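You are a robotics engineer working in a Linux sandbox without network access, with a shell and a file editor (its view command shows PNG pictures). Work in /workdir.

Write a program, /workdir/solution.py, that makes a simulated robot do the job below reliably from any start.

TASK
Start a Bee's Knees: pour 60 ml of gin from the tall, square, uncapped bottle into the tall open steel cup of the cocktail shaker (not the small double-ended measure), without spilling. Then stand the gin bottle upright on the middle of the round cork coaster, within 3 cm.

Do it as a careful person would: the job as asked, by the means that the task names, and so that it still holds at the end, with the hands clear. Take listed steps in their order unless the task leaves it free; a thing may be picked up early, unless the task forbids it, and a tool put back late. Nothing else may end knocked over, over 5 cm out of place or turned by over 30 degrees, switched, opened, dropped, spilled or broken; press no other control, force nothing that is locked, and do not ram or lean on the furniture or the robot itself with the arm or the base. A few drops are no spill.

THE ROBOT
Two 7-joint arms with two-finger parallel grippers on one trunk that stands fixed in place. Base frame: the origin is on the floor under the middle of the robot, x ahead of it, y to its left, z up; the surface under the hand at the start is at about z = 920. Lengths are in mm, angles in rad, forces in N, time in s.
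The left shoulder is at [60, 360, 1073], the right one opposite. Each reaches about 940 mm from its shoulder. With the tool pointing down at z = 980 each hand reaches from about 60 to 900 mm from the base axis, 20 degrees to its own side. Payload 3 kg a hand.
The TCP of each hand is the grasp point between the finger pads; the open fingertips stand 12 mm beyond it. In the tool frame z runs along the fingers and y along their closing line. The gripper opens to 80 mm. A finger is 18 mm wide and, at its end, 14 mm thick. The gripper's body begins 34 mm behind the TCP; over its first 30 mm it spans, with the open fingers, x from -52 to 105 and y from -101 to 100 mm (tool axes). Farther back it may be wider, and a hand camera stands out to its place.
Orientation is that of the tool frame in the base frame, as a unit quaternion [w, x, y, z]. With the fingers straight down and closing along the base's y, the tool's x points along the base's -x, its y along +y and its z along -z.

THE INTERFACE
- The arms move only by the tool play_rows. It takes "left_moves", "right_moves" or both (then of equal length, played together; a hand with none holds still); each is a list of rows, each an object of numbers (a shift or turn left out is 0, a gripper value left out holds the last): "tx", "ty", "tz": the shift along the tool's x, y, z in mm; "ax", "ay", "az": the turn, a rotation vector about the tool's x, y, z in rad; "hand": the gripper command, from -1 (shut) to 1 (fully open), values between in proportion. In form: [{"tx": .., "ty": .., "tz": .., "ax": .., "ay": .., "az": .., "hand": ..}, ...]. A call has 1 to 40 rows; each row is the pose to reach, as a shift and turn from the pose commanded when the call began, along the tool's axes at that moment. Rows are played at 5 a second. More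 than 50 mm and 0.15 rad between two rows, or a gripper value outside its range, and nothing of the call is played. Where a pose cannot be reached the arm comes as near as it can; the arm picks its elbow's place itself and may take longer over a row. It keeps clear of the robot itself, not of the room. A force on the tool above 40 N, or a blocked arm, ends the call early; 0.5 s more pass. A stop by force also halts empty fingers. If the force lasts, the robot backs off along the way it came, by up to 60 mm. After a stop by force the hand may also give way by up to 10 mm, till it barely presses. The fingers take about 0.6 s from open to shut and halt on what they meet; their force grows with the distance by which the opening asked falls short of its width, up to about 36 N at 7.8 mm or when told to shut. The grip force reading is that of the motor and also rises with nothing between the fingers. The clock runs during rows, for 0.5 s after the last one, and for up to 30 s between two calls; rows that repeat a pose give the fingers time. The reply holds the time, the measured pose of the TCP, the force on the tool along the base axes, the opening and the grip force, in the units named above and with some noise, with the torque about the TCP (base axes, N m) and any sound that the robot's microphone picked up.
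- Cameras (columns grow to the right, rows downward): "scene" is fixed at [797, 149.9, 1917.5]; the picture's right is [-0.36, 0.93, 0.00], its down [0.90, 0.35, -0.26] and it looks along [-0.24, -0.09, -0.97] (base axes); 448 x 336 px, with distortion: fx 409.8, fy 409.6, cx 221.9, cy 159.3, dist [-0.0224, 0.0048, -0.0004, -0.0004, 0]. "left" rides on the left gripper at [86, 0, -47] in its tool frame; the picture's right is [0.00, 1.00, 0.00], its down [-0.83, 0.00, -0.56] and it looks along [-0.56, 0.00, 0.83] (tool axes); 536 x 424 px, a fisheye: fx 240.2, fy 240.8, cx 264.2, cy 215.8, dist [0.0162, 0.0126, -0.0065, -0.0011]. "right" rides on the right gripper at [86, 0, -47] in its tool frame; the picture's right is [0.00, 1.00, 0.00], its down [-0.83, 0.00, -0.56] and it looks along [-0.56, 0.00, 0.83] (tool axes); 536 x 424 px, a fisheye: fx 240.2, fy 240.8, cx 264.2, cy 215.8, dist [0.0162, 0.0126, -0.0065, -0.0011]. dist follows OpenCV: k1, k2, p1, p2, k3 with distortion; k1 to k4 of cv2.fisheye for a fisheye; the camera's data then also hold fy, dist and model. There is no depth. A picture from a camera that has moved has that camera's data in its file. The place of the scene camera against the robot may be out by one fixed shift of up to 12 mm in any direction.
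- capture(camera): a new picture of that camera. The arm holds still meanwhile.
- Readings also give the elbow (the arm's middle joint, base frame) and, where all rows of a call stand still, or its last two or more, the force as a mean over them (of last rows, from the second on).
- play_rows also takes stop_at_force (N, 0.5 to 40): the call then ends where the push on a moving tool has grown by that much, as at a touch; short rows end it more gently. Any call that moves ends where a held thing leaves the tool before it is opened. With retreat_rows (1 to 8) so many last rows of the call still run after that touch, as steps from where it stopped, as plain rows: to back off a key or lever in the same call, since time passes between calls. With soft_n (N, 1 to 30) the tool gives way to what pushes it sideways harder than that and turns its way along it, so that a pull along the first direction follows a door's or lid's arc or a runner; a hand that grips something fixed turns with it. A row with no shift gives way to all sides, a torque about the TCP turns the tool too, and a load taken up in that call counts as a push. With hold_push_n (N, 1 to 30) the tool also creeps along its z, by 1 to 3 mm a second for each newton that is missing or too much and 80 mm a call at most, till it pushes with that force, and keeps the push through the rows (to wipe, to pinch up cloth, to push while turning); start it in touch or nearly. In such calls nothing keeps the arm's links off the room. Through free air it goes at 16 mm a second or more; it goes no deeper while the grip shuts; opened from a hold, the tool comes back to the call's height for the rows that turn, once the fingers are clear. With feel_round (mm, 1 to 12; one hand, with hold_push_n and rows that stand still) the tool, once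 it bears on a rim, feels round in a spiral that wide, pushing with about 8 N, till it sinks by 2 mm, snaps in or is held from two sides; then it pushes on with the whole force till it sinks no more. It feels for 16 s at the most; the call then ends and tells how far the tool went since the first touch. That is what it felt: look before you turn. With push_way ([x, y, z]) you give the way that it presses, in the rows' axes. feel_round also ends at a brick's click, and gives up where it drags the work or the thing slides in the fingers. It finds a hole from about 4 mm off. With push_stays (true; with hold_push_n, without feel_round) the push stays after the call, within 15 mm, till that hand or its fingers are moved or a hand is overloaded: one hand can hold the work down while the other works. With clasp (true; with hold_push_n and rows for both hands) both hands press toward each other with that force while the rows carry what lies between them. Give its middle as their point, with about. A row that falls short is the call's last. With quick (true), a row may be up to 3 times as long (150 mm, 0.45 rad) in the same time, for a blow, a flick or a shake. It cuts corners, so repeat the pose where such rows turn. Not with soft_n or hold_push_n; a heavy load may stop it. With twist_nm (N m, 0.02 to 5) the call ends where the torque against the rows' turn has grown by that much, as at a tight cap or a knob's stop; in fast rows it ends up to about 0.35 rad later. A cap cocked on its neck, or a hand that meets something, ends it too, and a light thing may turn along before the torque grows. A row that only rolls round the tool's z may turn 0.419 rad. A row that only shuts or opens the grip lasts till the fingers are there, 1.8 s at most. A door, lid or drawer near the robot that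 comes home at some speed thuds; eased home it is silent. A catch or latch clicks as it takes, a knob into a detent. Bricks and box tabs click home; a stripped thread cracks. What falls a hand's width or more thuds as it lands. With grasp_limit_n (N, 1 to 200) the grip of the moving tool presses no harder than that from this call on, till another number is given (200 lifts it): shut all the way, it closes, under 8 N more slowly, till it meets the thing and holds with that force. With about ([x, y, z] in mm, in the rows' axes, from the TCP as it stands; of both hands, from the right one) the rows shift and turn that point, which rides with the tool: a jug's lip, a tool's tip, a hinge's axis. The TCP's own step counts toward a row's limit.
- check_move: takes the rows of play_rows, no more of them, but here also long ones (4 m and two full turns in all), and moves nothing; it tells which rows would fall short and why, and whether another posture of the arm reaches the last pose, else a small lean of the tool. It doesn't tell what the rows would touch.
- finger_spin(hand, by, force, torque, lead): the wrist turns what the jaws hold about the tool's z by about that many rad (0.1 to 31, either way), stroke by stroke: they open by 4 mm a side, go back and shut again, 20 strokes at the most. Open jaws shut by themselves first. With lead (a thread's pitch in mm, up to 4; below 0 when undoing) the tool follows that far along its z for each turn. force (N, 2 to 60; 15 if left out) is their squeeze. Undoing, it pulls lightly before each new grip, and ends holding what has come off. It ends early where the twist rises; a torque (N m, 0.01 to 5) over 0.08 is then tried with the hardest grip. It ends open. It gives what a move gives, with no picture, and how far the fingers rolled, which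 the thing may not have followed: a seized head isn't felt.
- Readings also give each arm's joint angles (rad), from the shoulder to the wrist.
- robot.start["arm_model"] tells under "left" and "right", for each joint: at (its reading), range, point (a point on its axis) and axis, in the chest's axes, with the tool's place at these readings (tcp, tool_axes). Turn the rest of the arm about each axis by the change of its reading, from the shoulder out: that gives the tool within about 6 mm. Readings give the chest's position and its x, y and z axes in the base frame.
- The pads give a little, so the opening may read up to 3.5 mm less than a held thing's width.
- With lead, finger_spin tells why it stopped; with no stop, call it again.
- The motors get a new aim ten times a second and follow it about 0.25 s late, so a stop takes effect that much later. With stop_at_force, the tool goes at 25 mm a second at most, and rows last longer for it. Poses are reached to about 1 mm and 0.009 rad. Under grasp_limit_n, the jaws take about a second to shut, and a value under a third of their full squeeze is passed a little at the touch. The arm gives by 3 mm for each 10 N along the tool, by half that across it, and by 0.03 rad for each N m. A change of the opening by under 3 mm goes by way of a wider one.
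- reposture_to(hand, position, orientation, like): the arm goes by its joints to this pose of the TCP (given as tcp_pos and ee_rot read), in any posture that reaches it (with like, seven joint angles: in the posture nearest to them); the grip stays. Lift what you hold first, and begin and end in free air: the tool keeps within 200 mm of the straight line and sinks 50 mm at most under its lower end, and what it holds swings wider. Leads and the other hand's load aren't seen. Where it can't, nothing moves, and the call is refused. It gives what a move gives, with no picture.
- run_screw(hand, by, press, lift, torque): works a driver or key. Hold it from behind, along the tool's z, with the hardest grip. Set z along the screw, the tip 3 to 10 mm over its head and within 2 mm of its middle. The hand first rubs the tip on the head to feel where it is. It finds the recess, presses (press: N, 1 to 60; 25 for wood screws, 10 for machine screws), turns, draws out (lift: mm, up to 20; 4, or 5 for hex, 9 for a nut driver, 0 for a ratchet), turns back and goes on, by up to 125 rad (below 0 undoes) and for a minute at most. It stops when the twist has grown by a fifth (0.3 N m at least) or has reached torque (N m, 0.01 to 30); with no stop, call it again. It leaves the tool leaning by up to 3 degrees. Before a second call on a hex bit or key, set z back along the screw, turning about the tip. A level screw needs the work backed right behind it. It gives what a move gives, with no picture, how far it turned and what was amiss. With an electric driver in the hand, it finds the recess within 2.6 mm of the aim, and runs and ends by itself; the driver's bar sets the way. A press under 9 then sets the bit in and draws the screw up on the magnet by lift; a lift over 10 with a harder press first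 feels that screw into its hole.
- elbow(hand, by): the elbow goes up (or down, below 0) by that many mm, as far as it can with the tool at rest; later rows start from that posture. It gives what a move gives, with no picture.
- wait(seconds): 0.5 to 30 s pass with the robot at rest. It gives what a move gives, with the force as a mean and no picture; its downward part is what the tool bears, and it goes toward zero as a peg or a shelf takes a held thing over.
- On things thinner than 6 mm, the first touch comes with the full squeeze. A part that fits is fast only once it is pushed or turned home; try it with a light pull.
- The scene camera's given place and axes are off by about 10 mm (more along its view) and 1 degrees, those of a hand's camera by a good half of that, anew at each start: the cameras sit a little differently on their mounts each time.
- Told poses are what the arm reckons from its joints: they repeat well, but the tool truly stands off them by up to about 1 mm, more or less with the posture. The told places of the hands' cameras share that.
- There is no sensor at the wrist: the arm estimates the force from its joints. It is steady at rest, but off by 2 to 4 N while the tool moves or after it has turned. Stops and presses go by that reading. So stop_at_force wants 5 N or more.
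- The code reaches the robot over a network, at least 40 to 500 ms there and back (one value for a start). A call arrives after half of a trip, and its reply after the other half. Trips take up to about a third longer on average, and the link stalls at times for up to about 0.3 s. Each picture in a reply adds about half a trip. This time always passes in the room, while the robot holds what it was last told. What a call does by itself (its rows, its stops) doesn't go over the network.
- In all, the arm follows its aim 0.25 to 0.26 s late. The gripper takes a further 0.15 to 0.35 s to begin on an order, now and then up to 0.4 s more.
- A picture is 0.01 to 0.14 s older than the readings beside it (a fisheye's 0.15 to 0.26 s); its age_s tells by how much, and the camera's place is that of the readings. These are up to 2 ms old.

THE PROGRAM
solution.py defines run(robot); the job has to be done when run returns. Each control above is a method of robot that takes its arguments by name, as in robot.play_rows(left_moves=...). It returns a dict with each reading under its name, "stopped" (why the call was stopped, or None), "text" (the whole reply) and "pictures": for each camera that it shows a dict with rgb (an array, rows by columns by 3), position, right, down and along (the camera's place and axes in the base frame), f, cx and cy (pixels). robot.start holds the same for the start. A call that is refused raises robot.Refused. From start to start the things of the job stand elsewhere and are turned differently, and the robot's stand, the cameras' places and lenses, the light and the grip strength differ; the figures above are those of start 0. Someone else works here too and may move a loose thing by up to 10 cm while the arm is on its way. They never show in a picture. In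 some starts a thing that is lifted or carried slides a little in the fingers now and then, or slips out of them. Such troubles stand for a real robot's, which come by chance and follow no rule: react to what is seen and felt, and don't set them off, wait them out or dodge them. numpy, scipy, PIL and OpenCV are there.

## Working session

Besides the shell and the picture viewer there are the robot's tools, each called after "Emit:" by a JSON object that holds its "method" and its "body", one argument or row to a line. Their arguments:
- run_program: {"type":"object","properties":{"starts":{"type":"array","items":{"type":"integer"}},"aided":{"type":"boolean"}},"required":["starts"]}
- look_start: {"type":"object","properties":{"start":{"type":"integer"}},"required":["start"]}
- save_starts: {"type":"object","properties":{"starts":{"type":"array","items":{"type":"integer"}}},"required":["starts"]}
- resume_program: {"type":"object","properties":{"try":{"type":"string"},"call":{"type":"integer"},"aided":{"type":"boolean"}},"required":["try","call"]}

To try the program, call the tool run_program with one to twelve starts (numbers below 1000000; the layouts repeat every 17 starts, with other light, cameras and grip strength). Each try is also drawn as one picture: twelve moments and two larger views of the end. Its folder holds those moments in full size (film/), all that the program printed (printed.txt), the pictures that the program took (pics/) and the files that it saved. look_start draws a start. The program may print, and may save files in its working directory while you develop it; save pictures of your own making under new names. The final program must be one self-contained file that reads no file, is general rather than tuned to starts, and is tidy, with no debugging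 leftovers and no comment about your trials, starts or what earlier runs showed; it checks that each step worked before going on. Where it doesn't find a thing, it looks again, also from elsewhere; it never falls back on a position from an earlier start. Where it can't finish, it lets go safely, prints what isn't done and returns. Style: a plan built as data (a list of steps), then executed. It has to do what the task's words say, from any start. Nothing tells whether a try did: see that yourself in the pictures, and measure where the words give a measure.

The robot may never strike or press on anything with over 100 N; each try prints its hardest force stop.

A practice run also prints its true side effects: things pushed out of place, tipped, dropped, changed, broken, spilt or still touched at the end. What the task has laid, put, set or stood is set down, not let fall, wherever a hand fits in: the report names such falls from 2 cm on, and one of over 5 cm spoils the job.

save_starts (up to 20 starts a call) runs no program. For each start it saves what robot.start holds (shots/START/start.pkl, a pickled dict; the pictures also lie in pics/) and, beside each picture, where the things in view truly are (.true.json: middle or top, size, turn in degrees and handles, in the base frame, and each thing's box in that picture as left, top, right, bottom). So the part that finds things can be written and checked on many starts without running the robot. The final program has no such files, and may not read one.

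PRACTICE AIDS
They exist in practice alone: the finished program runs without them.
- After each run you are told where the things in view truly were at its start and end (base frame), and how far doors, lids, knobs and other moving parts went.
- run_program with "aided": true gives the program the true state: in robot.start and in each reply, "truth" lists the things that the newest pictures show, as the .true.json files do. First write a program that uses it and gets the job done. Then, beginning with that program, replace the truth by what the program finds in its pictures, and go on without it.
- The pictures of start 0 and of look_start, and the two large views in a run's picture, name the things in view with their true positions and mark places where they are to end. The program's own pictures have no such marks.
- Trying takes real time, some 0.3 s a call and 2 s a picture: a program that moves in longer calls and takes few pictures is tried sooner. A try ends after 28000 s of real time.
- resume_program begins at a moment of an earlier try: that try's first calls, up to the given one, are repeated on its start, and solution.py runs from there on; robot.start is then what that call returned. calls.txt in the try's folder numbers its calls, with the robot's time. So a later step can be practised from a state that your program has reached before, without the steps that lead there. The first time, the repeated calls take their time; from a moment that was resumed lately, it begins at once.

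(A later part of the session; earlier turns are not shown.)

```bash
cd /workdir; sed -n 1,620p solution.py
```

```text
"""Pour 60 ml of gin into the shaker's cup, then stand the bottle on the coaster.

The hand cameras survey the bar and are calibrated on the way. One hand takes the square
bottle from the side and pours in portions by rolling its wrist. After each portion the
bottle is stood up and the amount is read from the fall of the level in it.
Lengths are in mm, angles in rad, volumes in ml, and places in the base frame.
"""
import itertools
from dataclasses import dataclass
from functools import partial

import cv2
import numpy as np
from scipy import fft, interpolate, ndimage, optimize
from scipy.spatial.transform import Rotation

COUNTER_Z = 920.0
WANTED_ML = 60.0

BOTTLE_HEIGHT = 304.0
BOTTLE_HALF = 38.0
WALL = 3.3              # the glass's thickness
ML_PER_MM = 4.75        # of the level in the bottle
CUP_HEIGHT, CUP_RADIUS = 150.0, 42.5
COASTER_HEIGHT, COASTER_RADIUS = 6.0, 50.0

GRIP_HEIGHT = 140.0     # of the TCP over the bottle's foot
GRIP_SHORT = 9.0        # of the bottle's axis, so that the gripper's body stays off the glass
STAND_OFF = 65.0        # how far the hand backs away from its grip to be clear
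HOVER_LIFT = 230.0      # how far it then rises to be clear of the bottle's top
CARRY_LIFT = 200.0      # of the bottle's foot over the counter
NECK_HEIGHT = 271.0     # where the bottle is taken to be turned
NECK_DIP = np.radians(25.0)
LIP_OVER_RIM = 38.0
POUR_TILT = np.radians(85.0)

UP = np.array([0.0, 0.0, 1.0])
RANDOM = np.random.default_rng(0)


class Trouble(Exception):
    """A step did not work."""


# ---------------------------------------------------------------- geometry

def turn(rotvec):
    return Rotation.from_rotvec(rotvec).as_matrix()


def rotvec_of(matrix):
    return Rotation.from_matrix(matrix).as_rotvec()


def way(heading):
    """The level unit vector(s) of this heading."""
    heading = np.asarray(heading, float)
    return np.stack([np.cos(heading), np.sin(heading), np.zeros_like(heading)], -1)


def level_tool(heading):
    """Tool axes with the fingers level along this heading and the camera on top."""
    along = way(heading)
    up = np.broadcast_to(UP, along.shape)
    return np.stack([up, np.cross(along, up), along], -1)


def over(xy, height):
    """The point at this height over the counter."""
    return np.array([xy[0], xy[1], COUNTER_Z + height])


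def norm(vectors):
    return np.linalg.norm(vectors, axis=-1)


def arc(low, high):
    """Points from low to high that go straight up at first and aside near the top."""
    shares = np.linspace(0, 1, 13)[:, None]
    return low + (high - low) * shares ** [2, 2, 1]


# ---------------------------------------------------------------- the arm's model

# Balls that cover the links, as (link, x, y, z, radius) from the shoulder with all joints
# at zero; y counts toward the robot's middle.
LINK_BALLS = np.array([
    (2, 0, 0, 110, 62), (2, 0, 0, 200, 62), (3, 40, 40, 270, 58), (3, 82, 55, 316, 58),
    (4, 82, -55, 316, 58), (4, 25, -30, 375, 60), (5, 0, 0, 440, 60), (5, 0, 20, 500, 58),
    (5, 0, 72, 570, 40), (5, 0, 85, 635, 42), (5, 0, 80, 700, 54), (6, 0, 5, 700, 50),
    (6, -88, 0, 660, 50), (6, -88, 0, 720, 48), (6, -88, 0, 780, 46)], float)
# Balls that cover the gripper with its camera, as (x, y, z, radius) in the tool frame.
HAND_BALLS = np.array([
    (-5, -68, -62, 42), (-5, 68, -62, 42), (-10, -22, -65, 43), (-10, 22, -65, 43),
    (86, 0, -52, 25), (55, 0, -110, 35), (0, -52, -8, 20), (0, 52, -8, 20)], float)
# Balls that cover the held bottle, likewise.
BOTTLE_BALLS = np.array(
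    [(height - GRIP_HEIGHT, 0, GRIP_SHORT, radius)
     for height, radius in [(60, 46), (110, 46), (160, 46), (200, 42), (250, 18), (290, 15)]]
    + [(12 - GRIP_HEIGHT, y, GRIP_SHORT + z, 14) for y in (-26, 26) for z in (-26, 26)])
STRETCHED_ELBOW = 0.47
WRIST_BEHIND = 207.0


def axis_turns(axis, angles):
    """Rotation matrices about one unit axis, by many angles."""
    cross = np.cross(np.eye(3), axis)
    angles = angles[:, None, None]
    return np.eye(3) + np.sin(angles) * cross + (1 - np.cos(angles)) * (cross @ cross)


class ArmModel:
    """Kinematics and shape of one arm. Postures come as arrays of n by 7 angles."""

    def __init__(self, model, chest):
        self.points = np.array(model["point"]) + chest
        self.axes = np.array(model["axis"]) / norm(model["axis"])[:, None]
        self.tcp = np.array(model["tcp"]) + chest
        self.tool = Rotation.from_matrix(np.array(model["tool_axes"]).T).as_matrix()
        tcp, tool, points, axes, _ = self.forward(-np.array([model["at"]]))
        self.tcp, self.tool, self.points, self.axes = tcp[0], tool[0], points[0], axes[0]
        self.low, self.high = np.array(model["range"]).T
        self.low[3] = STRETCHED_ELBOW
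        self.shoulder = self.points[0]
        self.side = np.sign(self.shoulder[1])
        self.link_balls = self.shoulder + LINK_BALLS[:, 1:4] * [1, -self.side, 1]

    def forward(self, q):
        """The TCP, the tool's axes, the joints' points and axes, and the links' motions."""
        spin, shift = np.tile(np.eye(3), (len(q), 1, 1)), np.zeros((len(q), 3))
        points, axes, links = [], [], []
        for point, axis, angles in zip(self.points, self.axes, q.T):
            points.append(spin @ point + shift)
            axes.append(spin @ axis)
            spin = spin @ axis_turns(axis, angles)
            shift = points[-1] - spin @ point
            links.append((spin, shift))
        return (spin @ self.tcp + shift, spin @ self.tool,
                np.stack(points, 1), np.stack(axes, 1), links)

    def pose(self, q):
        tcp, tool, *_ = self.forward(np.array([q]))
        return tcp[0], tool[0]

    def _converge(self, q, residual, rounds):
        """Damped least squares on residual(tcp, tool), which gives errors and their rows."""
        q = q.copy()
        live = np.arange(len(q))
        for _ in range(rounds):
            if not len(live):
                break
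            tcp, tool, points, axes, _ = self.forward(q[live])
            error, rows = residual(tcp, tool, live)
            jacobian = np.concatenate([np.cross(axes, tcp[:, None] - points) / 300, axes], 2)
            off = norm(error) > 3e-4
            live, error, jacobian = live[off], error[off], jacobian[off][:, :, rows]
            gram = jacobian.transpose(0, 2, 1) @ jacobian + 1e-3 * np.eye(len(rows))
            step = (jacobian @ np.linalg.solve(gram, error[..., None]))[..., 0]
            step /= np.maximum(1, np.abs(step).max(1, initial=0) / 0.4)[:, None]
            q[live] = np.clip(q[live] + step, self.low + 0.03, self.high - 0.03)
        return q, ~np.isin(np.arange(len(q)), live)

    def solve(self, q, tcps, tools, rounds=12):
        """The postures nearest to q that reach these poses, and which of them do."""
        def residual(tcp, tool, live):
            twist = rotvec_of(tools[live] @ tool.transpose(0, 2, 1))
            return np.hstack([(tcps[live] - tcp) / 300, twist]), [0, 1, 2, 3, 4, 5]
        return self._converge(q, residual, rounds)

    def hold_upright(self, q, heights):
        """The postures nearest to q with the camera on top and the TCP at these heights."""
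        def residual(tcp, tool, live):
            lean = np.cross(tool[:, :, 0], UP)
            lean *= (np.arccos(np.clip(tool[:, 2, 0], -1, 1)) / (norm(lean) + 1e-9))[:, None]
            return np.column_stack([(heights[live] - tcp[:, 2]) / 300, lean[:, :2]]), [2, 3, 4]
        return self._converge(q, residual, 20)

    def balls(self, q, loaded):
        """Middles and radii of the balls that cover the arm, the hand and its load."""
        tcp, tool, _, _, links = self.forward(q)
        middles = [links[int(link) - 1][0] @ ball + links[int(link) - 1][1]
                   for link, ball in zip(LINK_BALLS[:, 0], self.link_balls)]
        riding = np.vstack([HAND_BALLS, BOTTLE_BALLS]) if loaded else HAND_BALLS
        middles += [tcp + tool @ ball[:3] for ball in riding]
        return np.stack(middles, 1), np.r_[LINK_BALLS[:, 4], riding[:, 3]]

    def raised(self, tcps, tools, rise):
        """Where a lift ends, which curves toward the shoulder if the arm is stretched."""
        inward = (self.shoulder - tcps + WRIST_BEHIND * tools[..., 2]) * [1, 1, 0]
        height = tcps[..., 2] + rise + 88 - self.shoulder[2]
        reach = np.sqrt(np.maximum(660 ** 2 - height ** 2, 0))
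        return tcps + rise * UP + inward * np.clip(1 - reach / norm(inward), 0, None)[..., None]

    def joint_room(self, q):
        return np.minimum(q - self.low, self.high - q).min(1)


# ---------------------------------------------------------------- planning

ALL_HEADINGS = np.radians(np.arange(-180, 180, 4))
MAST = (-160.0, 0.0, 40.0, 2000.0)
FIRST_WRIST_BALL, FIRST_HAND_BALL = 8, len(LINK_BALLS)
FIRST_BOTTLE_BALL = len(LINK_BALLS) + len(HAND_BALLS)


def post_gaps(middles, radii, posts):
    """The least gap of each posture's balls to upright posts (x, y, radius, top z)."""
    posts = np.reshape(posts, (-1, 4))
    aside = np.hypot(middles[..., 0, None] - posts[:, 0],
                     middles[..., 1, None] - posts[:, 1]) - posts[:, 2]
    above = middles[..., 2, None] - posts[:, 3]
    gaps = np.hypot(np.maximum(aside, 0), np.maximum(above, 0)) - radii[:, None]
    return gaps.min((1, 2), initial=1e3)


def ball_gaps(middles, radii, other_middles, other_radii):
    gaps = norm(middles[:, :, None] - other_middles[:, None]) - other_radii
    return (gaps.min(2) - radii).min(1)


@dataclass
class Stations:
    """Ways to do one piece of work, each with the postures that belong to it."""
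    heading: np.ndarray
    roll: np.ndarray        # the sense in which the wrist turns to pour
    can_rest: np.ndarray    # whether the bottle can be lowered onto the counter there
    at: np.ndarray
    lifted: np.ndarray      # with the bottle, over the place
    back: np.ndarray        # without it, backed off
    hover: np.ndarray       # over that
    cost: np.ndarray

    @classmethod
    def only(cls, q):
        """The one station at which the arm stands, with the bottle lifted."""
        return cls(*np.zeros((3, 1)), *[q[None]] * 4, np.zeros(1))

    def __getitem__(self, index):
        return Stations(**{name: value[index] for name, value in vars(self).items()})

    def __len__(self):
        return len(self.cost)


class Planner:
    """Plans one arm's postures among the things on the counter and the resting arm."""

    def __init__(self, arm, other_balls, clutter, cup=None):
        self.arm, self.other, self.clutter, self.cup = arm, other_balls, list(clutter), cup
        self.cup_posts = [] if cup is None else [(*cup, CUP_RADIUS, COUNTER_Z + CUP_HEIGHT)]
        self.body = [MAST, (*arm.shoulder[:2] * [1, -1], 120.0, arm.shoulder[2] + 70)]
        self.column = (*arm.shoulder[:2], 105.0, arm.shoulder[2] + 60)

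    def gap(self, q, loaded, posts=(), arm_posts=(), pouring=False):
        """Free room round each posture; arm_posts count for the links alone."""
        middles, radii = self.arm.balls(q, loaded)

        def part(start, stop):
            return middles[:, start:stop], radii[start:stop]

        things = np.minimum.reduce([
            post_gaps(middles, radii, self.clutter + list(posts)),
            post_gaps(*part(0, FIRST_HAND_BALL if pouring else None), self.cup_posts),
            post_gaps(*part(0, FIRST_HAND_BALL), arm_posts),
            (middles[..., 2] - radii)[:, :FIRST_BOTTLE_BALL].min(1) - COUNTER_Z - 40])
        robot = np.minimum.reduce([
            post_gaps(middles, radii, self.body),
            post_gaps(*part(FIRST_WRIST_BALL, None), self.column),
            ball_gaps(*part(FIRST_WRIST_BALL, FIRST_HAND_BALL), *part(0, 2)),
            ball_gaps(*part(FIRST_HAND_BALL, None), *part(0, FIRST_WRIST_BALL)) - 25,
            ball_gaps(middles, radii, self.other[0][:, ::2], self.other[1][::2]) - 40])
        return np.minimum(things, 2 * robot + 10)

    def _postures(self, tcps, tools, tries):
        """Distinct postures that reach these poses, with the index of the pose of each."""
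        wrists = norm(tcps - WRIST_BEHIND * tools[:, :, 2] - self.arm.shoulder)
        in_reach = np.flatnonzero(wrists < 810)
        index = np.repeat(in_reach, tries // max(len(in_reach), 3))
        seeds = RANDOM.uniform(self.arm.low, self.arm.high, (len(index), 7))
        q, good = self.arm.solve(seeds, tcps[index], tools[index], 45)
        q, index = q[good], index[good]
        _, first = np.unique(np.column_stack([index, np.round(q / 0.15)]), axis=0,
                             return_index=True)
        return q[first], index[first]

    def _cost(self, q, **gap_arguments):
        """How tight each posture is: 0 with room to spare, infinite with too little."""
        gap, room = self.gap(q, **gap_arguments), self.arm.joint_room(q)
        wrist_bend = np.abs(q[:, 5])
        cost = np.clip(1 - np.c_[gap / 45, room / 0.3, wrist_bend / 0.3], 0, None) ** 2 @ [8, 6, 6]
        return np.where((gap > 6) & (room > 0.06), cost, np.inf)

    def _slide(self, q, shifts, spin=0.0, **gap_arguments):
        """Follows shifts of the tool and a spin about the vertical: last postures and cost."""
        tcps, tools, *_ = self.arm.forward(q)
        cost = self._cost(q, **gap_arguments)
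        for count, shift in enumerate(shifts, 1):
            onward, good = self.arm.solve(q, tcps + shift,
                                          turn(UP * spin * count / len(shifts)) @ tools)
            good &= np.abs(onward - q).max(1) < 0.45
            q = onward
            cost = np.where(good, np.maximum(cost, self._cost(q, **gap_arguments)), np.inf)
        return q, cost

    def _lift(self, q, rise, **gap_arguments):
        tcps, tools, *_ = self.arm.forward(q)
        shift = self.arm.raised(tcps, tools, rise) - tcps
        return self._slide(q, [shift * [share ** 2, share ** 2, share]
                               for share in (0.2, 0.4, 0.6, 0.8, 1)], **gap_arguments)

    def _withdraw(self, q, headings, xy, rise):
        """Follows the empty hand back from the bottle and up: both postures and the cost."""
        bottle = bottle_posts(xy)
        back, cost = self._slide(q, [-share * STAND_OFF * way(headings) for share in (0.5, 1)],
                                 loaded=False, arm_posts=bottle)
        hover, cost_up = self._lift(back, rise, loaded=False, arm_posts=bottle)
        sweep = arc(*(self.arm.balls(end, False)[0][:, FIRST_HAND_BALL:, None]
                      for end in (back, hover)))
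        hand_gap = np.min([post_gaps(middles, HAND_BALLS[:, 3], bottle)
                           for middles in np.moveaxis(sweep, 2, 0)], 0)
        cost_past = np.interp(hand_gap, [10, 25], [3, 0], left=np.inf)
        return back, hover, np.maximum.reduce([cost, cost_up, cost_past])

    def can_leave(self, q, heading, xy):
        """Whether the hand gets clear of the bottle if it sets it down from this posture."""
        tcp = over(xy, GRIP_HEIGHT) - GRIP_SHORT * way(heading)
        down, _ = self.arm.solve(q[None], tcp[None], level_tool(heading)[None])
        return np.isfinite(self._withdraw(down, heading, xy, HOVER_LIFT)[2][0])

    @staticmethod
    def _rank(**fields):
        blank = np.zeros(len(fields["cost"]))
        stations = Stations(**{"roll": blank, "can_rest": blank, **fields})
        return stations[np.argsort(stations.cost)[:min(400, np.isfinite(stations.cost).sum())]]

    def stands(self, xy, floor, headings=ALL_HEADINGS):
        """Ways to take up, or set down, the bottle with its foot at this place and height."""
        tcps = over(xy, floor + GRIP_HEIGHT) - GRIP_SHORT * way(headings)
        q, index = self._postures(tcps, level_tool(headings), 1000)
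        headings = headings[index]
        lifted, cost = self._lift(q, CARRY_LIFT - floor, loaded=True)
        back, hover, cost_back = self._withdraw(q, headings, xy, HOVER_LIFT)
        return self._rank(heading=headings, at=q, lifted=lifted, back=back, hover=hover,
                          cost=np.maximum(cost, cost_back))

    def pours(self, can_stand):
        """Ways to hold the bottle beside the cup so that a roll of the wrist pours into it."""
        headings, rolls = lattice(ALL_HEADINGS, (-1, 1)).T
        tcps = np.array([pour_place(self.cup, heading, roll, GRIP_HEIGHT, GRIP_SHORT)
                         for heading, roll in zip(headings, rolls)])
        q, index = self._postures(tcps, level_tool(headings), 2000)
        lifted, cost = self._lift(q, COUNTER_Z + GRIP_HEIGHT + CARRY_LIFT - tcps[0, 2],
                                  loaded=True)
        for tilt in np.radians([25, 45, 65, 89]):
            rolled = q + np.outer(rolls[index] * tilt, self.wrist_roll())
            cost = np.maximum(cost, self._cost(rolled, loaded=True, pouring=True))
        _, cost_down = self._slide(q, [(COUNTER_Z + GRIP_HEIGHT - tcps[0, 2]) * UP], loaded=True)
        can_rest = np.array([can_stand(tcp[:2]) for tcp in tcps])[index] & np.isfinite(cost_down)
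        return self._rank(heading=headings[index], roll=rolls[index], can_rest=can_rest, at=q,
                          lifted=lifted, back=q, hover=lifted,
                          cost=np.where(can_rest, np.maximum(cost, cost_down), cost + 7))

    def spins(self, xy, floor, spin):
        """Ways to take the bottle by its neck and spin it by this much where it stands."""
        tcps = np.tile(over(xy, floor + NECK_HEIGHT), (len(ALL_HEADINGS), 1))
        q, index = self._postures(tcps, level_tool(ALL_HEADINGS) @ turn([0, -NECK_DIP, 0]), 600)
        headings = ALL_HEADINGS[index]
        rise = GRIP_HEIGHT + HOVER_LIFT - NECK_HEIGHT
        back, hover, cost_in = self._withdraw(q, headings, xy, rise)
        end, cost = self._slide(q, np.zeros((6, 3)), spin, loaded=False)
        *_, cost_out = self._withdraw(end, headings + spin, xy, rise)
        return self._rank(heading=headings, at=q, lifted=end, back=back, hover=hover,
                          cost=np.maximum.reduce([cost_in, cost, cost_out]))

    def wrist_roll(self):
        """The change of the joints that rolls the tool by one rad about its z."""
        return np.r_[np.zeros(6), np.sign(self.arm.axes[6] @ self.arm.tool[:, 2])]

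    def carry(self, start, goal):
        """Postures from start to goal that keep the bottle upright and high, or None."""
        count = int(np.abs(goal - start).max() / 0.06) + 2
        heights = np.linspace(self.arm.pose(start)[0][2], self.arm.pose(goal)[0][2], count)
        path, good = self.arm.hold_upright(np.linspace(start, goal, count), heights)
        if not good.all() or np.abs(np.diff(path, axis=0)).max() > 0.25:
            return None
        return path if self.gap(path, True).min() > 4 else None

    def chain(self, legs):
        """The cheapest stations, one of each leg, that carries can join, and their cost."""
        if not all(len(leg) for leg in legs):
            return None, np.inf
        links = [0.25 * norm(a.lifted[:, None] - b.lifted) ** 2 for a, b in zip(legs, legs[1:])]
        for _ in range(60):
            total, came_from = legs[0].cost, []
            for link, leg in zip(links, legs[1:]):
                came_from.append((total[:, None] + link).argmin(0))
                total = (total[:, None] + link).min(0) + leg.cost
            if not np.isfinite(total.min()):
                break
            picks = [total.argmin()]
            for earlier in reversed(came_from):
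                picks.insert(0, earlier[picks[0]])
            chosen = [leg[pick] for leg, pick in zip(legs, picks)]
            broken = [k for k in range(len(links))
                      if self.carry(chosen[k].lifted, chosen[k + 1].lifted) is None]
            if not broken:
                return chosen, total.min()
            for k in broken:
                alike = [norm(legs[j].lifted - chosen[j].lifted) < 0.5 for j in (k, k + 1)]
                links[k][np.ix_(*alike)] = np.inf
        return None, np.inf

    def travel(self, start, goal, posts):
        """Postures from start to goal for the empty hand, well off everything, or None."""
        ends = np.array([start, goal])
        end_gaps = self.gap(ends, False, posts)
        end_gaps -= 0.2 * np.abs(end_gaps) + 2

        def line(a, b):
            return np.linspace(a, b, int(np.abs(b - a).max() / 0.05) + 2)

        def free(a, b):
            path = line(a, b)
            from_ends = np.abs(path[:, None] - ends).max(2)
            wanted = np.minimum(45, (end_gaps + 30 * from_ends).min(1))
            return (self.gap(path, False, posts) >= wanted).all()

        trees = [[(start, None)], [(goal, None)]]
        corners = [start, goal] if free(start, goal) else None
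        for attempt in range(1500):
            if corners:
                break
            grown, facing = trees[attempt % 2], trees[1 - attempt % 2]
            aim = RANDOM.uniform(self.arm.low + 0.1, self.arm.high - 0.1)
            near = min(grown, key=lambda node: norm(node[0] - aim))
            new = near[0] + (aim - near[0]) * min(1, 0.8 / norm(aim - near[0]))
            if not free(near[0], new):
                continue
            grown.append((new, near))
            mate = min(facing, key=lambda node: norm(node[0] - new))
            if free(new, mate[0]):
                halves = [list(lineage(grown[-1])), list(lineage(mate))]
                corners = halves[attempt % 2][::-1] + halves[1 - attempt % 2]
        if not corners:
            return None
        route, here = [start], 0
        while here < len(corners) - 1:
            here = next(k for k in range(len(corners) - 1, here, -1)
                        if k == here + 1 or free(corners[here], corners[k]))
            route.append(corners[here])
        return np.vstack([line(a, b) for a, b in zip(route, route[1:])])


def lineage(node):
    while node:
        yield node[0]
        node = node[1]


def bottle_posts(xy):
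    return [(xy[0], xy[1], 48.0, COUNTER_Z + 235), (xy[0], xy[1], 18.0, COUNTER_Z + BOTTLE_HEIGHT)]


def pour_place(cup, heading, roll, grip_height, mouth_ahead):
    """Where the TCP stands so that the tilted bottle's lip is over the cup."""
    tool = level_tool(heading) @ turn([0, 0, roll * POUR_TILT])
    lip = np.array([BOTTLE_HEIGHT - grip_height + 6, roll * 12.0, mouth_ahead])
    return over(cup, CUP_HEIGHT + LIP_OVER_RIM) - tool @ lip


# ---------------------------------------------------------------- pictures

CAMERA_IN_TOOL = np.array([86.0, 0.0, -47.0])
CAMERA_AXES_IN_TOOL = np.array([[0, -0.827, -0.562], [1, 0, 0], [0, -0.562, 0.827]])
# The outline of an open finger's white side, which faces the camera, in the tool frame.
FINGER_OUTLINE = np.array([(9.5, 48.8, -4.5), (9.5, 48.8, 10), (9.5, 54, 10), (9.5, 54, -4.5),
                           (9.5, 66, -21.5), (9.5, 66, -28.5)])
AS_TOLD = np.zeros(6)
WORK_AREA = ((100.0, 1180.0), (-675.0, 675.0))
BOTTLE_AREA = ((180.0, 1100.0), (-520.0, 520.0))


def blur(image, sigma):
    return cv2.GaussianBlur(image, (0, 0), sigma)


def lookup(image, pixels):
    """The image's values at these pixels (an array of any shape by 2), zero outside it."""
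    flat = pixels.reshape(-1, 2).astype(np.float32)
    padded = np.zeros(((len(flat) // 1024 + 1) * 1024, 2), np.float32)
    padded[:len(flat)] = flat
    values = cv2.remap(image, padded.reshape(-1, 1024, 2), None, cv2.INTER_LINEAR)
    return values.reshape(len(padded), -1)[:len(flat)].reshape(pixels.shape[:-1] + image.shape[2:])


def lattice(*values):
    """All combinations of these values, one in each row."""
    return np.stack(np.meshgrid(*values, indexing="ij"), -1).reshape(-1, len(values))


def climb(score, start, steps, halvings):
    """The top of score (a function of many rows at once) near start, and its height."""
    moves = lattice(*[(0, -step, step) if step else (0,) for step in steps])
    best = np.array(start, float)
    for _ in range(12 + 3 * halvings):
        scores = score(best + moves)
        best = best + moves[scores.argmax()]
        if scores.argmax() == 0:
            if not halvings:
                break
            moves, halvings = moves / 2, halvings - 1
    return best, scores.max()


def counter_grid(step, height=0.0, area=WORK_AREA):
    x, y = np.meshgrid(np.arange(*area[0], step), np.arange(*area[1], step), indexing="ij")
    return np.stack([x, y, np.full_like(x, COUNTER_Z + height)], -1)


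def edge_field(tones):
    """For each pixel, the doubled angle of the gradient as a vector, near 1 long at an edge."""
    du = cv2.Scharr(tones, cv2.CV_32F, 1, 0, scale=1 / 32)
    dv = cv2.Scharr(tones, cv2.CV_32F, 0, 1, scale=1 / 32)
    uu, vv, uv = (cv2.transform(a * b, np.full((1, 3), 1 / 3))
                  for a, b in ((du, du), (dv, dv), (du, dv)))
    energy = uu + vv
    return np.dstack([uu - vv, 2 * uv]) / (energy + 0.7 * blur(energy, 3) + 0.006)[..., None]


class View:
    """A picture with its camera. A mount is the camera's true turn and shift off the told."""

    def __init__(self, camera, picture, mount=AS_TOLD, in_the_way=(), fingers_in_the_way=True):
        self.camera, self.picture = camera, picture
        self.in_the_way, self.fingers_in_the_way = in_the_way, fingers_in_the_way
        self.fisheye = picture["model"] == "fisheye"
        self.told_axes = np.column_stack([picture[key] for key in ("right", "down", "along")])
        self.remount(mount)

    @property
    def rgb(self):
        return np.asarray(self.picture["rgb"], np.float32)

    @property
    def tones(self):
        return np.sqrt(self.rgb + 4)

    def remount(self, mount):
        self.mount = mount
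        self.axes = self.told_axes @ turn(mount[:3])
        self.position = self.picture["position"] + self.told_axes @ mount[3:]
        self._open, self._edges = None, {}

    def project(self, points):
        lens, k = self.picture, self.picture["dist"]
        x, y, z = np.moveaxis((points - self.position) @ self.axes, -1, 0)
        if self.fisheye:
            radius = np.hypot(x, y) + 1e-9
            angle = np.minimum(np.arctan2(radius, z), 1.5)
            scale = angle * np.polyval([*k[::-1], 1], angle ** 2) / radius
            u, v = x * scale, y * scale
        else:
            a, b = x / np.maximum(z, 1), y / np.maximum(z, 1)
            r2 = a * a + b * b
            scale = np.polyval([k[4], k[1], k[0], 1], np.minimum(r2, 1))
            u = a * scale + 2 * k[2] * a * b + k[3] * (r2 + 2 * a * a)
            v = b * scale + 2 * k[3] * a * b + k[2] * (r2 + 2 * b * b)
        return np.stack([lens["f"] * u + lens["cx"], lens["fy"] * v + lens["cy"]], -1)

    def rays(self, pixels):
        """Unit rays through these pixels, in the camera's axes."""
        lens, k = self.picture, self.picture["dist"]
        flat = (pixels - [lens["cx"], lens["cy"]]) / [lens["f"], lens["fy"]]
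        bent = norm(flat)[..., None] + 1e-9
        terms = [*k[::-1], 1] if self.fisheye else [k[4], k[1], k[0], 1]
        radius = bent
        for _ in range(6):
            radius = bent / np.polyval(terms, np.minimum(radius, 1.4) ** 2)
        angle = radius if self.fisheye else np.arctan(radius)
        return np.concatenate([flat / bent * np.sin(angle), np.cos(angle)], -1)

    @property
    def open(self):
        """1 where the picture shows the room, 0 at its border and on the robot."""
        if self._open is None:
            mask = np.zeros(self.rgb.shape[:2], bool)
            mask[3:-3, 3:-3] = True
            rays = self.rays(np.indices(mask.shape, np.float32)[::-1].transpose(1, 2, 0))
            for middle, radius in self.in_the_way:
                toward = (middle - self.position) @ self.axes
                mask &= rays @ toward < np.sqrt(max(toward @ toward - radius ** 2, 0))
            if self.fisheye:
                mask &= rays[..., 2] > np.cos(1.08)
                rays = rays @ (CAMERA_AXES_IN_TOOL @ turn(self.mount[:3])).T
                eye = CAMERA_IN_TOOL + CAMERA_AXES_IN_TOOL @ self.mount[3:]
                rays /= np.maximum(-rays[..., :1], 1e-3)
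                mask &= (eye + (eye[0] - 25) * rays)[..., 2] > -31
                for x in (-10, 12) if self.fingers_in_the_way else ():
                    _, y, z = np.moveaxis(eye + (eye[0] - x) * rays, -1, 0)
                    mask &= (z > 16) | (np.abs(y) < 35) | (np.abs(y) > np.minimum(78, 68 - z))
            self._open = mask.astype(np.float32)
        return self._open

    def sees(self, points):
        return lookup(self.open, self.project(points))

    def edges(self, sigma):
        """The picture's edge field, spread over sigma pixels."""
        if sigma not in self._edges:
            field = edge_field(blur(self.tones, 0.6)) * self.open[..., None]
            self._edges[sigma] = blur(field, sigma) * max(1, sigma / 1.2) ** 0.7
        return self._edges[sigma]

    def support(self, points, tangents, sigma):
        """How well the picture shows an edge along each tangent, from -1 to 1."""
        pixels = self.project(points)
        du, dv = np.moveaxis(self.project(points + tangents) - pixels, -1, 0)
        field = lookup(self.edges(sigma), pixels)
        return ((field[..., 0] * (dv * dv - du * du) - field[..., 1] * 2 * du * dv)
                / (du * du + dv * dv + 1e-9))
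```

```bash
cd /workdir/dev; timeout 500 python mock.py "seed=0" 1 5 2>&1 | tail -20
```

```text
1    ml 60 off 0 gap 40 HAND 26 77 calls 149 10s
5    ml 61 off 0 gap 40 HAND 25 75 calls 149 9s
```

Emit:
{"method": "run_program", "body": {
  "starts": [640022,640023,640024,640025,640026,640027,640028,640029,640030,640031,640032,640033],
  "aided": false
}}

```text
start 640022: the program ran to its end; ended at 400 s after 267 calls; force stops 0; side effects: none; picture: runs/033_start640022/film.png
truly, at the start (base frame, mm): gin bottle middle [407.0, -65.0, 1072.0], turned 111.0 degrees; cocktail shaker middle [872.0, 201.0, 995.0], turned -9.0 degrees; coaster middle [873.0, -207.0, 923.0], turned 159.0 degrees; cocktail glass middle [456.0, -206.0, 979.0], turned -90.0 degrees; coupe glass middle [385.0, -305.0, 979.0], turned -90.0 degrees
truly, at the end (base frame, mm): gin bottle middle [873.0, -206.0, 1078.0], turned 164.0 degrees; cocktail shaker middle [872.0, 201.0, 995.0], turned -9.0 degrees; coaster middle [874.0, -208.0, 923.0], turned 159.0 degrees
truly, parts that move: middle bar drawer slides from 0 (shut) to 320 (open) mm: 0 at the start, 0 to 0 on the way, 0 at the end
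Done: 62 ml are poured, and the bottle stands 1 mm from the coaster's middle.

start 640023: the program ran to its end; ended at 368 s after 235 calls; force stops 0; side effects: none; picture: runs/033_start640023/film.png
truly, at the start (base frame, mm): gin bottle middle [515.0, 93.0, 1072.0], turned -30.0 degrees; cocktail shaker middle [823.0, 147.0, 995.0], turned 158.0 degrees; coaster middle [892.0, -90.0, 923.0], turned -90.0 degrees; cocktail glass middle [506.0, -206.0, 979.0], turned -90.0 degrees; coupe glass middle [435.0, -305.0, 979.0], turned -90.0 degrees; jigger middle [565.0, 285.0, 978.0], turned -90.0 degrees
truly, at the end (base frame, mm): gin bottle middle [894.0, -90.0, 1078.0], turned -4.0 degrees; cocktail shaker middle [823.0, 147.0, 995.0], turned 158.0 degrees; coaster middle [893.0, -90.0, 923.0], turned -90.0 degrees
Done: 62 ml are poured, and the bottle stands 2 mm from the coaster's middle.

start 640024: the program ran to its end; ended at 693 s after 472 calls; force stops 0; side effects: none; picture: runs/033_start640024/film.png
truly, at the start (base frame, mm): gin bottle middle [837.0, -160.0, 1072.0], turned 149.0 degrees; cocktail shaker middle [671.0, -201.0, 995.0], turned 31.0 degrees; coaster middle [600.0, 251.0, 923.0], turned -131.0 degrees
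truly, at the end (base frame, mm): gin bottle middle [600.0, 251.0, 1078.0], turned 128.0 degrees; cocktail shaker middle [671.0, -201.0, 995.0], turned 31.0 degrees; coaster middle [600.0, 251.0, 923.0], turned -131.0 degrees
truly, parts that move: honey syrup bottle lever turns from 0 (shut) to 135 (open) degrees: 25 at the start, 25 to 25 on the way, 25 at the end; honey syrup bottle stopper turns from 0 (shut) to 180 (open) degrees: -63.8 at the start, -63.8 to -63.8 on the way, -63.8 at the end; honey syrup bottle bail turns from 0 (shut) to 170 (open) degrees: 160.2 at the start, 160.2 to 160.2 on the way, 160.2 at the end; middle bar drawer slides from 0 (shut) to 320 (open) mm: 0 at the start, 0 to 0 on the way, 0 at the end
Done: 62 ml are poured, and the bottle stands 0 mm from the coaster's middle.

start 640025: the program ran to its end; ended at 408 s after 224 calls; force stops 0; side effects: none; picture: runs/033_start640025/film.png
truly, at the start (base frame, mm): gin bottle middle [820.0, -67.0, 1072.0], turned -44.0 degrees; cocktail shaker middle [728.0, 58.0, 995.0], turned 99.0 degrees; coaster middle [856.0, -265.0, 923.0], turned -50.0 degrees; coupe glass middle [435.0, -255.0, 979.0], turned -90.0 degrees; cocktail glass middle [506.0, -156.0, 979.0], turned -90.0 degrees; lemon middle [562.0, -395.0, 951.0]
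truly, at the end (base frame, mm): gin bottle middle [856.0, -266.0, 1078.0], turned -42.0 degrees; cocktail shaker middle [728.0, 58.0, 995.0], turned 99.0 degrees; coaster middle [856.0, -265.0, 923.0], turned -50.0 degrees
Done: 60 ml are poured, and the bottle stands 0 mm from the coaster's middle.

start 640026: the program ran to its end; ended at 850 s after 495 calls; force stops 0; side effects: none; picture: runs/033_start640026/film.png
truly, at the start (base frame, mm): gin bottle middle [518.0, -24.0, 1072.0], turned -104.0 degrees; cocktail shaker middle [976.0, 237.0, 995.0], turned -173.0 degrees; coaster middle [746.0, -190.0, 923.0], turned -63.0 degrees; jigger middle [615.0, 285.0, 978.0], turned -90.0 degrees; ice cube middle [716.0, 434.0, 984.0], turned 5.0 degrees; ice cube middle [757.0, 400.0, 986.0], turned -51.0 degrees; ice cube middle [695.0, 418.0, 962.0], turned 93.0 degrees; ice cube middle [758.0, 432.0, 986.0], turned -23.0 degrees; ice cube middle [679.0, 451.0, 962.0], turned -159.0 degrees; ice cube middle [710.0, 466.0, 976.0], turned 50.0 degrees; ice cube middle [728.0, 418.0, 961.0], turned 121.0 degrees; ice cube middle [782.0, 416.0, 986.0], turned -125.0 degrees; ice cube middle [744.0, 479.0, 986.0], turned 88.0 degrees; ice cube middle [748.0, 397.0, 961.0], turned -167.0 degrees; ice cube middle [709.0, 449.0, 956.0], turned 163.0 degrees; ice cube middle [691.0, 481.0, 962.0], turned 139.0 degrees
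truly, at the end (base frame, mm): gin bottle middle [745.0, -190.0, 1078.0], turned -76.0 degrees; cocktail shaker middle [976.0, 237.0, 995.0], turned -173.0 degrees; coaster middle [746.0, -191.0, 923.0], turned -63.0 degrees
truly, parts that move: honey syrup bottle lever turns from 0 (shut) to 135 (open) degrees: 25 at the start, 25 to 25 on the way, 25 at the end; honey syrup bottle bail turns from 0 (shut) to 170 (open) degrees: 160.2 at the start, 160.2 to 160.2 on the way, 160.2 at the end; honey syrup bottle stopper turns from 0 (shut) to 180 (open) degrees: -63.8 at the start, -63.8 to -63.8 on the way, -63.8 at the end
Could not pour the gin into the shaker's cup: the bottle has slipped.
Could not pour the gin into the shaker's cup: the bottle has slid in the fingers.
Done: 60 ml are poured, and the bottle stands 1 mm from the coaster's middle.

start 640027: the program ran to its end; ended at 300 s after 203 calls; force stops 0; side effects: none; picture: runs/033_start640027/film.png
truly, at the start (base frame, mm): gin bottle middle [519.0, 36.0, 1072.0], turned 173.0 degrees; cocktail shaker middle [777.0, 143.0, 995.0], turned -101.0 degrees; coaster middle [805.0, -136.0, 923.0], turned -10.0 degrees; jigger middle [515.0, 285.0, 978.0], turned -90.0 degrees; cocktail glass middle [456.0, -206.0, 979.0], turned -90.0 degrees; ice cube middle [657.0, 400.0, 986.0], turned -51.0 degrees; ice cube middle [616.0, 434.0, 984.0], turned 5.0 degrees; ice cube middle [658.0, 432.0, 986.0], turned -23.0 degrees; ice cube middle [682.0, 416.0, 986.0], turned -125.0 degrees; ice cube middle [595.0, 418.0, 962.0], turned 93.0 degrees; shaker lid middle [653.0, 260.0, 956.0], turned -90.0 degrees; ice cube middle [648.0, 397.0, 961.0], turned -167.0 degrees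; ice cube middle [628.0, 418.0, 961.0], turned 121.0 degrees; coupe glass middle [385.0, -305.0, 979.0], turned -90.0 degrees; ice cube middle [610.0, 466.0, 976.0], turned 50.0 degrees; ice cube middle [579.0, 451.0, 962.0], turned -159.0 degrees
truly, at the end (base frame, mm): gin bottle middle [805.0, -136.0, 1078.0], turned 136.0 degrees; cocktail shaker middle [777.0, 143.0, 995.0], turned -101.0 degrees; coaster middle [805.0, -136.0, 923.0], turned -10.0 degrees
truly, parts that move: empty swing-top bottle stopper turns from 0 (shut) to 180 (open) degrees: -0 at the start, -0 to -0 on the way, -0 at the end
Done: 58 ml are poured, and the bottle stands 1 mm from the coaster's middle.

start 640028: the program ran to its end; ended at 693 s after 358 calls; force stops 0; side effects: none; picture: runs/033_start640028/film.png
truly, at the start (base frame, mm): gin bottle middle [477.0, -62.0, 1072.0], turned -117.0 degrees; cocktail shaker middle [760.0, -31.0, 995.0], turned 80.0 degrees; coaster middle [927.0, -101.0, 923.0], turned 166.0 degrees; coupe glass middle [435.0, -305.0, 979.0], turned -90.0 degrees; cocktail glass middle [506.0, -206.0, 979.0], turned -90.0 degrees; jigger middle [565.0, 285.0, 978.0], turned -90.0 degrees
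truly, at the end (base frame, mm): gin bottle middle [928.0, -103.0, 1078.0], turned -124.0 degrees; cocktail shaker middle [760.0, -31.0, 995.0], turned 80.0 degrees; coaster middle [927.0, -101.0, 923.0], turned 166.0 degrees
Could not pour the gin into the shaker's cup: the bottle has slipped.
Done: 59 ml are poured, and the bottle stands 1 mm from the coaster's middle.

start 640029: the program ran to its end; ended at 304 s after 206 calls; force stops 0; side effects: none; picture: runs/033_start640029/film.png
truly, at the start (base frame, mm): gin bottle middle [498.0, -148.0, 1072.0], turned -101.0 degrees; cocktail shaker middle [469.0, 92.0, 995.0], turned -89.0 degrees; coaster middle [235.0, 146.0, 923.0], turned -121.0 degrees
truly, at the end (base frame, mm): gin bottle middle [230.0, 144.0, 1078.0], turned -50.0 degrees; cocktail shaker middle [469.0, 92.0, 995.0], turned -89.0 degrees; coaster middle [236.0, 147.0, 923.0], turned -121.0 degrees
truly, parts that move: honey syrup bottle lever turns from 0 (shut) to 135 (open) degrees: 25 at the start, 25 to 25 on the way, 25 at the end
Done: 63 ml are poured, and the bottle stands 1 mm from the coaster's middle.

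start 640030: the program ran to its end; ended at 359 s after 244 calls; force stops 0; side effects: none; picture: runs/033_start640030/film.png
truly, at the start (base frame, mm): gin bottle middle [564.0, 8.0, 1072.0], turned -162.0 degrees; cocktail shaker middle [424.0, -99.0, 995.0], turned 96.0 degrees; coaster middle [277.0, 121.0, 923.0], turned 21.0 degrees; shaker lid middle [547.0, -360.0, 956.0], turned 90.0 degrees; gin bottle cap middle [520.0, 310.0, 929.0], turned 90.0 degrees; jigger middle [685.0, -385.0, 978.0], turned 90.0 degrees
truly, at the end (base frame, mm): gin bottle middle [277.0, 121.0, 1078.0], turned 126.0 degrees; cocktail shaker middle [424.0, -99.0, 995.0], turned 96.0 degrees; coaster middle [277.0, 121.0, 923.0], turned 21.0 degrees; empty swing-top bottle stopper middle [545.0, 695.0, 1113.0], turned to -0.0 degrees (shut 0.0, open 180.0)
truly, parts that move: empty swing-top bottle stopper turns from 0 (shut) to 180 (open) degrees: -0 at the start, -0 to -0 on the way, -0 at the end; empty swing-top bottle bail turns from 0 (shut) to 170 (open) degrees: -0 at the start, -0 to -0 on the way, -0 at the end; empty swing-top bottle lever turns from 0 (shut) to 135 (open) degrees: -0 at the start, -0 to -0 on the way, -0 at the end; middle bar drawer slides from 0 (shut) to 320 (open) mm: 0 at the start, 0 to 0 on the way, 0 at the end
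Done: 60 ml are poured, and the bottle stands 0 mm from the coaster's middle.

start 640031: the program ran to its end; ended at 262 s after 133 calls; force stops 1, the hardest at 40 N; side effects: none; picture: runs/033_start640031/film.png
truly, at the start (base frame, mm): gin bottle middle [888.0, -10.0, 1072.0], turned 113.0 degrees; cocktail shaker middle [717.0, -222.0, 995.0], turned 28.0 degrees; coaster middle [488.0, 162.0, 923.0], turned -137.0 degrees; shaker lid middle [797.0, -410.0, 956.0], turned 90.0 degrees
truly, at the end (base frame, mm): gin bottle middle [886.0, -12.0, 1072.0], turned 104.0 degrees; cocktail shaker middle [717.0, -222.0, 995.0], turned 28.0 degrees; coaster middle [488.0, 162.0, 923.0], turned -137.0 degrees; cocktail glass middle [994.0, 56.0, 979.0], turned 90.0 degrees; gin bottle cap middle [770.0, 260.0, 929.0], turned 90.0 degrees; lemon middle [938.0, 295.0, 951.0]; lemon dish middle [930.0, 320.0, 939.0], turned 90.0 degrees; lemon middle [915.0, 344.0, 953.0]; middle bar drawer middle [603.0, -50.0, 771.0], slid to 0.0 (shut 0.0, open 320.0); shaker lid middle [797.0, -410.0, 956.0], turned 90.0 degrees; jigger middle [935.0, -435.0, 978.0], turned 90.0 degrees
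truly, parts that move: middle bar drawer slides from 0 (shut) to 320 (open) mm: 0 at the start, 0 to 0 on the way, 0 at the end; empty swing-top bottle stopper turns from 0 (shut) to 180 (open) degrees: -0 at the start, -0 to -0 on the way, -0 at the end; empty swing-top bottle bail turns from 0 (shut) to 170 (open) degrees: -0 at the start, -0 to -0 on the way, -0 at the end; empty swing-top bottle lever turns from 0 (shut) to 135 (open) degrees: -0 at the start, -0 to -0 on the way, -0 at the end
Could not pour the gin into the shaker's cup: the left hand did not arrive: stopped in row 3 (left hand): the force on the tool passed its limit at 40 N (the readings are from after the stop); the commanded pose is now the measured one.
Could not put the bottle down and clear the hand: nothing is felt under the bottle.
Could not put the bottle down and clear the hand: nothing is felt under the bottle.
Could not put the bottle down and clear the hand: nothing is felt under the bottle.
Not done: 0 of 60 ml are poured, and the bottle was not seen to stand on the coaster.

start 640032: the program ran to its end; ended at 557 s after 273 calls; force stops 0; side effects: none; picture: runs/033_start640032/film.png
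truly, at the start (base frame, mm): gin bottle middle [719.0, -88.0, 1072.0], turned -8.0 degrees; cocktail shaker middle [847.0, 188.0, 995.0], turned 154.0 degrees; coaster middle [717.0, -219.0, 923.0], turned 112.0 degrees; cocktail glass middle [506.0, -206.0, 979.0], turned -90.0 degrees; coupe glass middle [435.0, -305.0, 979.0], turned -90.0 degrees; lemon middle [561.0, -445.0, 951.0]
truly, at the end (base frame, mm): gin bottle middle [716.0, -220.0, 1078.0], turned -64.0 degrees; cocktail shaker middle [847.0, 188.0, 995.0], turned 154.0 degrees; coaster middle [717.0, -219.0, 923.0], turned 112.0 degrees
truly, parts that move: empty swing-top bottle stopper turns from 0 (shut) to 180 (open) degrees: -0 at the start, -0 to -0 on the way, -0 at the end; empty swing-top bottle bail turns from 0 (shut) to 170 (open) degrees: -0 at the start, -0 to -0 on the way, -0 at the end; empty swing-top bottle lever turns from 0 (shut) to 135 (open) degrees: -0 at the start, -0 to -0 on the way, -0 at the end
Done: 63 ml are poured, and the bottle stands 1 mm from the coaster's middle.

start 640033: the program ran to its end; ended at 738 s after 409 calls; force stops 0; side effects: none; picture: runs/033_start640033/film.png
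truly, at the start (base frame, mm): gin bottle middle [808.0, 172.0, 1072.0], turned 30.0 degrees; cocktail shaker middle [654.0, 225.0, 995.0], turned -29.0 degrees; coaster middle [714.0, -38.0, 923.0], turned 74.0 degrees; cocktail glass middle [506.0, -106.0, 979.0], turned -90.0 degrees; jigger middle [565.0, 385.0, 978.0], turned -90.0 degrees; coupe glass middle [435.0, -205.0, 979.0], turned -90.0 degrees
truly, at the end (base frame, mm): gin bottle middle [716.0, -42.0, 1078.0], turned 84.0 degrees; cocktail shaker middle [654.0, 225.0, 995.0], turned -29.0 degrees; coaster middle [714.0, -37.0, 923.0], turned 74.0 degrees
truly, parts that move: empty swing-top bottle stopper turns from 0 (shut) to 180 (open) degrees: -0 at the start, -0 to -0 on the way, -0 at the end
Done: 59 ml are poured, and the bottle stands 1 mm from the coaster's middle.
```

```bash
cd /workdir; ls runs/033_start640031 runs/033_start640031/film; cat runs/033_start640031/printed.txt; cat runs/033_start640031/calls.txt | cut -c1-260 | sed -n 40,140p
```

```text
runs/033_start640031:
calls.txt
film
film.png
pics
printed.txt
solution.py

runs/033_start640031/film:
00_0s.png
01_18s.png
02_36s.png
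03_47s.png
04_88s.png
05_101s.png
06_123s.png
07_146s.png
08_174s.png
09_193s.png
10_233s.png
11_262s.png
Could not pour the gin into the shaker's cup: the left hand did not arrive: stopped in row 3 (left hand): the force on the tool passed its limit at 40 N (the readings are from after the stop); the commanded pose is now the measured one.
Could not put the bottle down and clear the hand: nothing is felt under the bottle.
Could not put the bottle down and clear the hand: nothing is felt under the bottle.
Could not put the bottle down and clear the hand: nothing is felt under the bottle.
Not done: 0 of 60 ml are poured, and the bottle was not seen to stand on the coaster.
40 89.0 s reposture_to
41 91.8 s reposture_to
42 93.3 s reposture_to
43 94.5 s reposture_to
44 95.9 s reposture_to
45 97.2 s reposture_to
46 98.8 s reposture_to
47 100.0 s wait
48 100.2 s capture
49 100.6 s capture
50 101.0 s capture
51 104.9 s play_rows
52 106.1 s wait
53 106.4 s capture
54 109.4 s play_rows
55 110.7 s wait
56 110.9 s capture
57 115.6 s play_rows
58 117.6 s play_rows
59 119.1 s play_rows
60 120.8 s play_rows
61 122.5 s play_rows
62 124.7 s play_rows
63 127.2 s play_rows
64 130.5 s play_rows
65 132.9 s reposture_to
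66 135.0 s reposture_to
67 137.6 s reposture_to
68 140.5 s reposture_to
69 142.2 s reposture_to
70 143.9 s reposture_to
71 146.2 s reposture_to
72 148.5 s reposture_to
73 149.7 s reposture_to
74 151.0 s wait
75 151.2 s capture
76 153.6 s reposture_to
77 155.8 s reposture_to
78 157.0 s wait
79 157.3 s capture
80 159.7 s reposture_to
81 161.2 s reposture_to
82 162.4 s wait
83 162.7 s capture
84 165.2 s reposture_to
85 166.7 s reposture_to
86 169.0 s reposture_to
87 171.3 s reposture_to
88 172.5 s reposture_to
89 173.8 s wait
90 174.0 s capture
91 176.4 s reposture_to
92 178.5 s reposture_to
93 179.8 s wait
94 180.0 s capture
95 182.4 s reposture_to
96 184.2 s reposture_to
97 185.4 s wait
98 185.6 s capture
99 188.8 s reposture_to
100 190.4 s reposture_to
101 191.7 s wait
102 192.0 s capture
103 192.3 s capture
104 192.7 s capture
105 213.0 s reposture_to
106 215.4 s reposture_to
107 216.4 s reposture_to
108 217.7 s wait
109 218.0 s capture
110 218.4 s capture
111 218.8 s capture
112 225.6 s play_rows
113 226.9 s wait
114 227.1 s capture
115 232.9 s play_rows
116 234.1 s wait
117 234.4 s capture
118 236.4 s play_rows
119 240.0 s play_rows
120 241.7 s play_rows
121 244.2 s play_rows
122 245.6 s wait
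123 245.9 s capture
124 247.6 s play_rows
125 249.3 s play_rows
126 251.4 s play_rows
127 254.2 s play_rows
128 255.7 s play_rows
129 257.3 s play_rows
130 258.8 s play_rows
131 260.4 s play_rows
132 261.3 s play_rows
133 262.3 s play_rows
```

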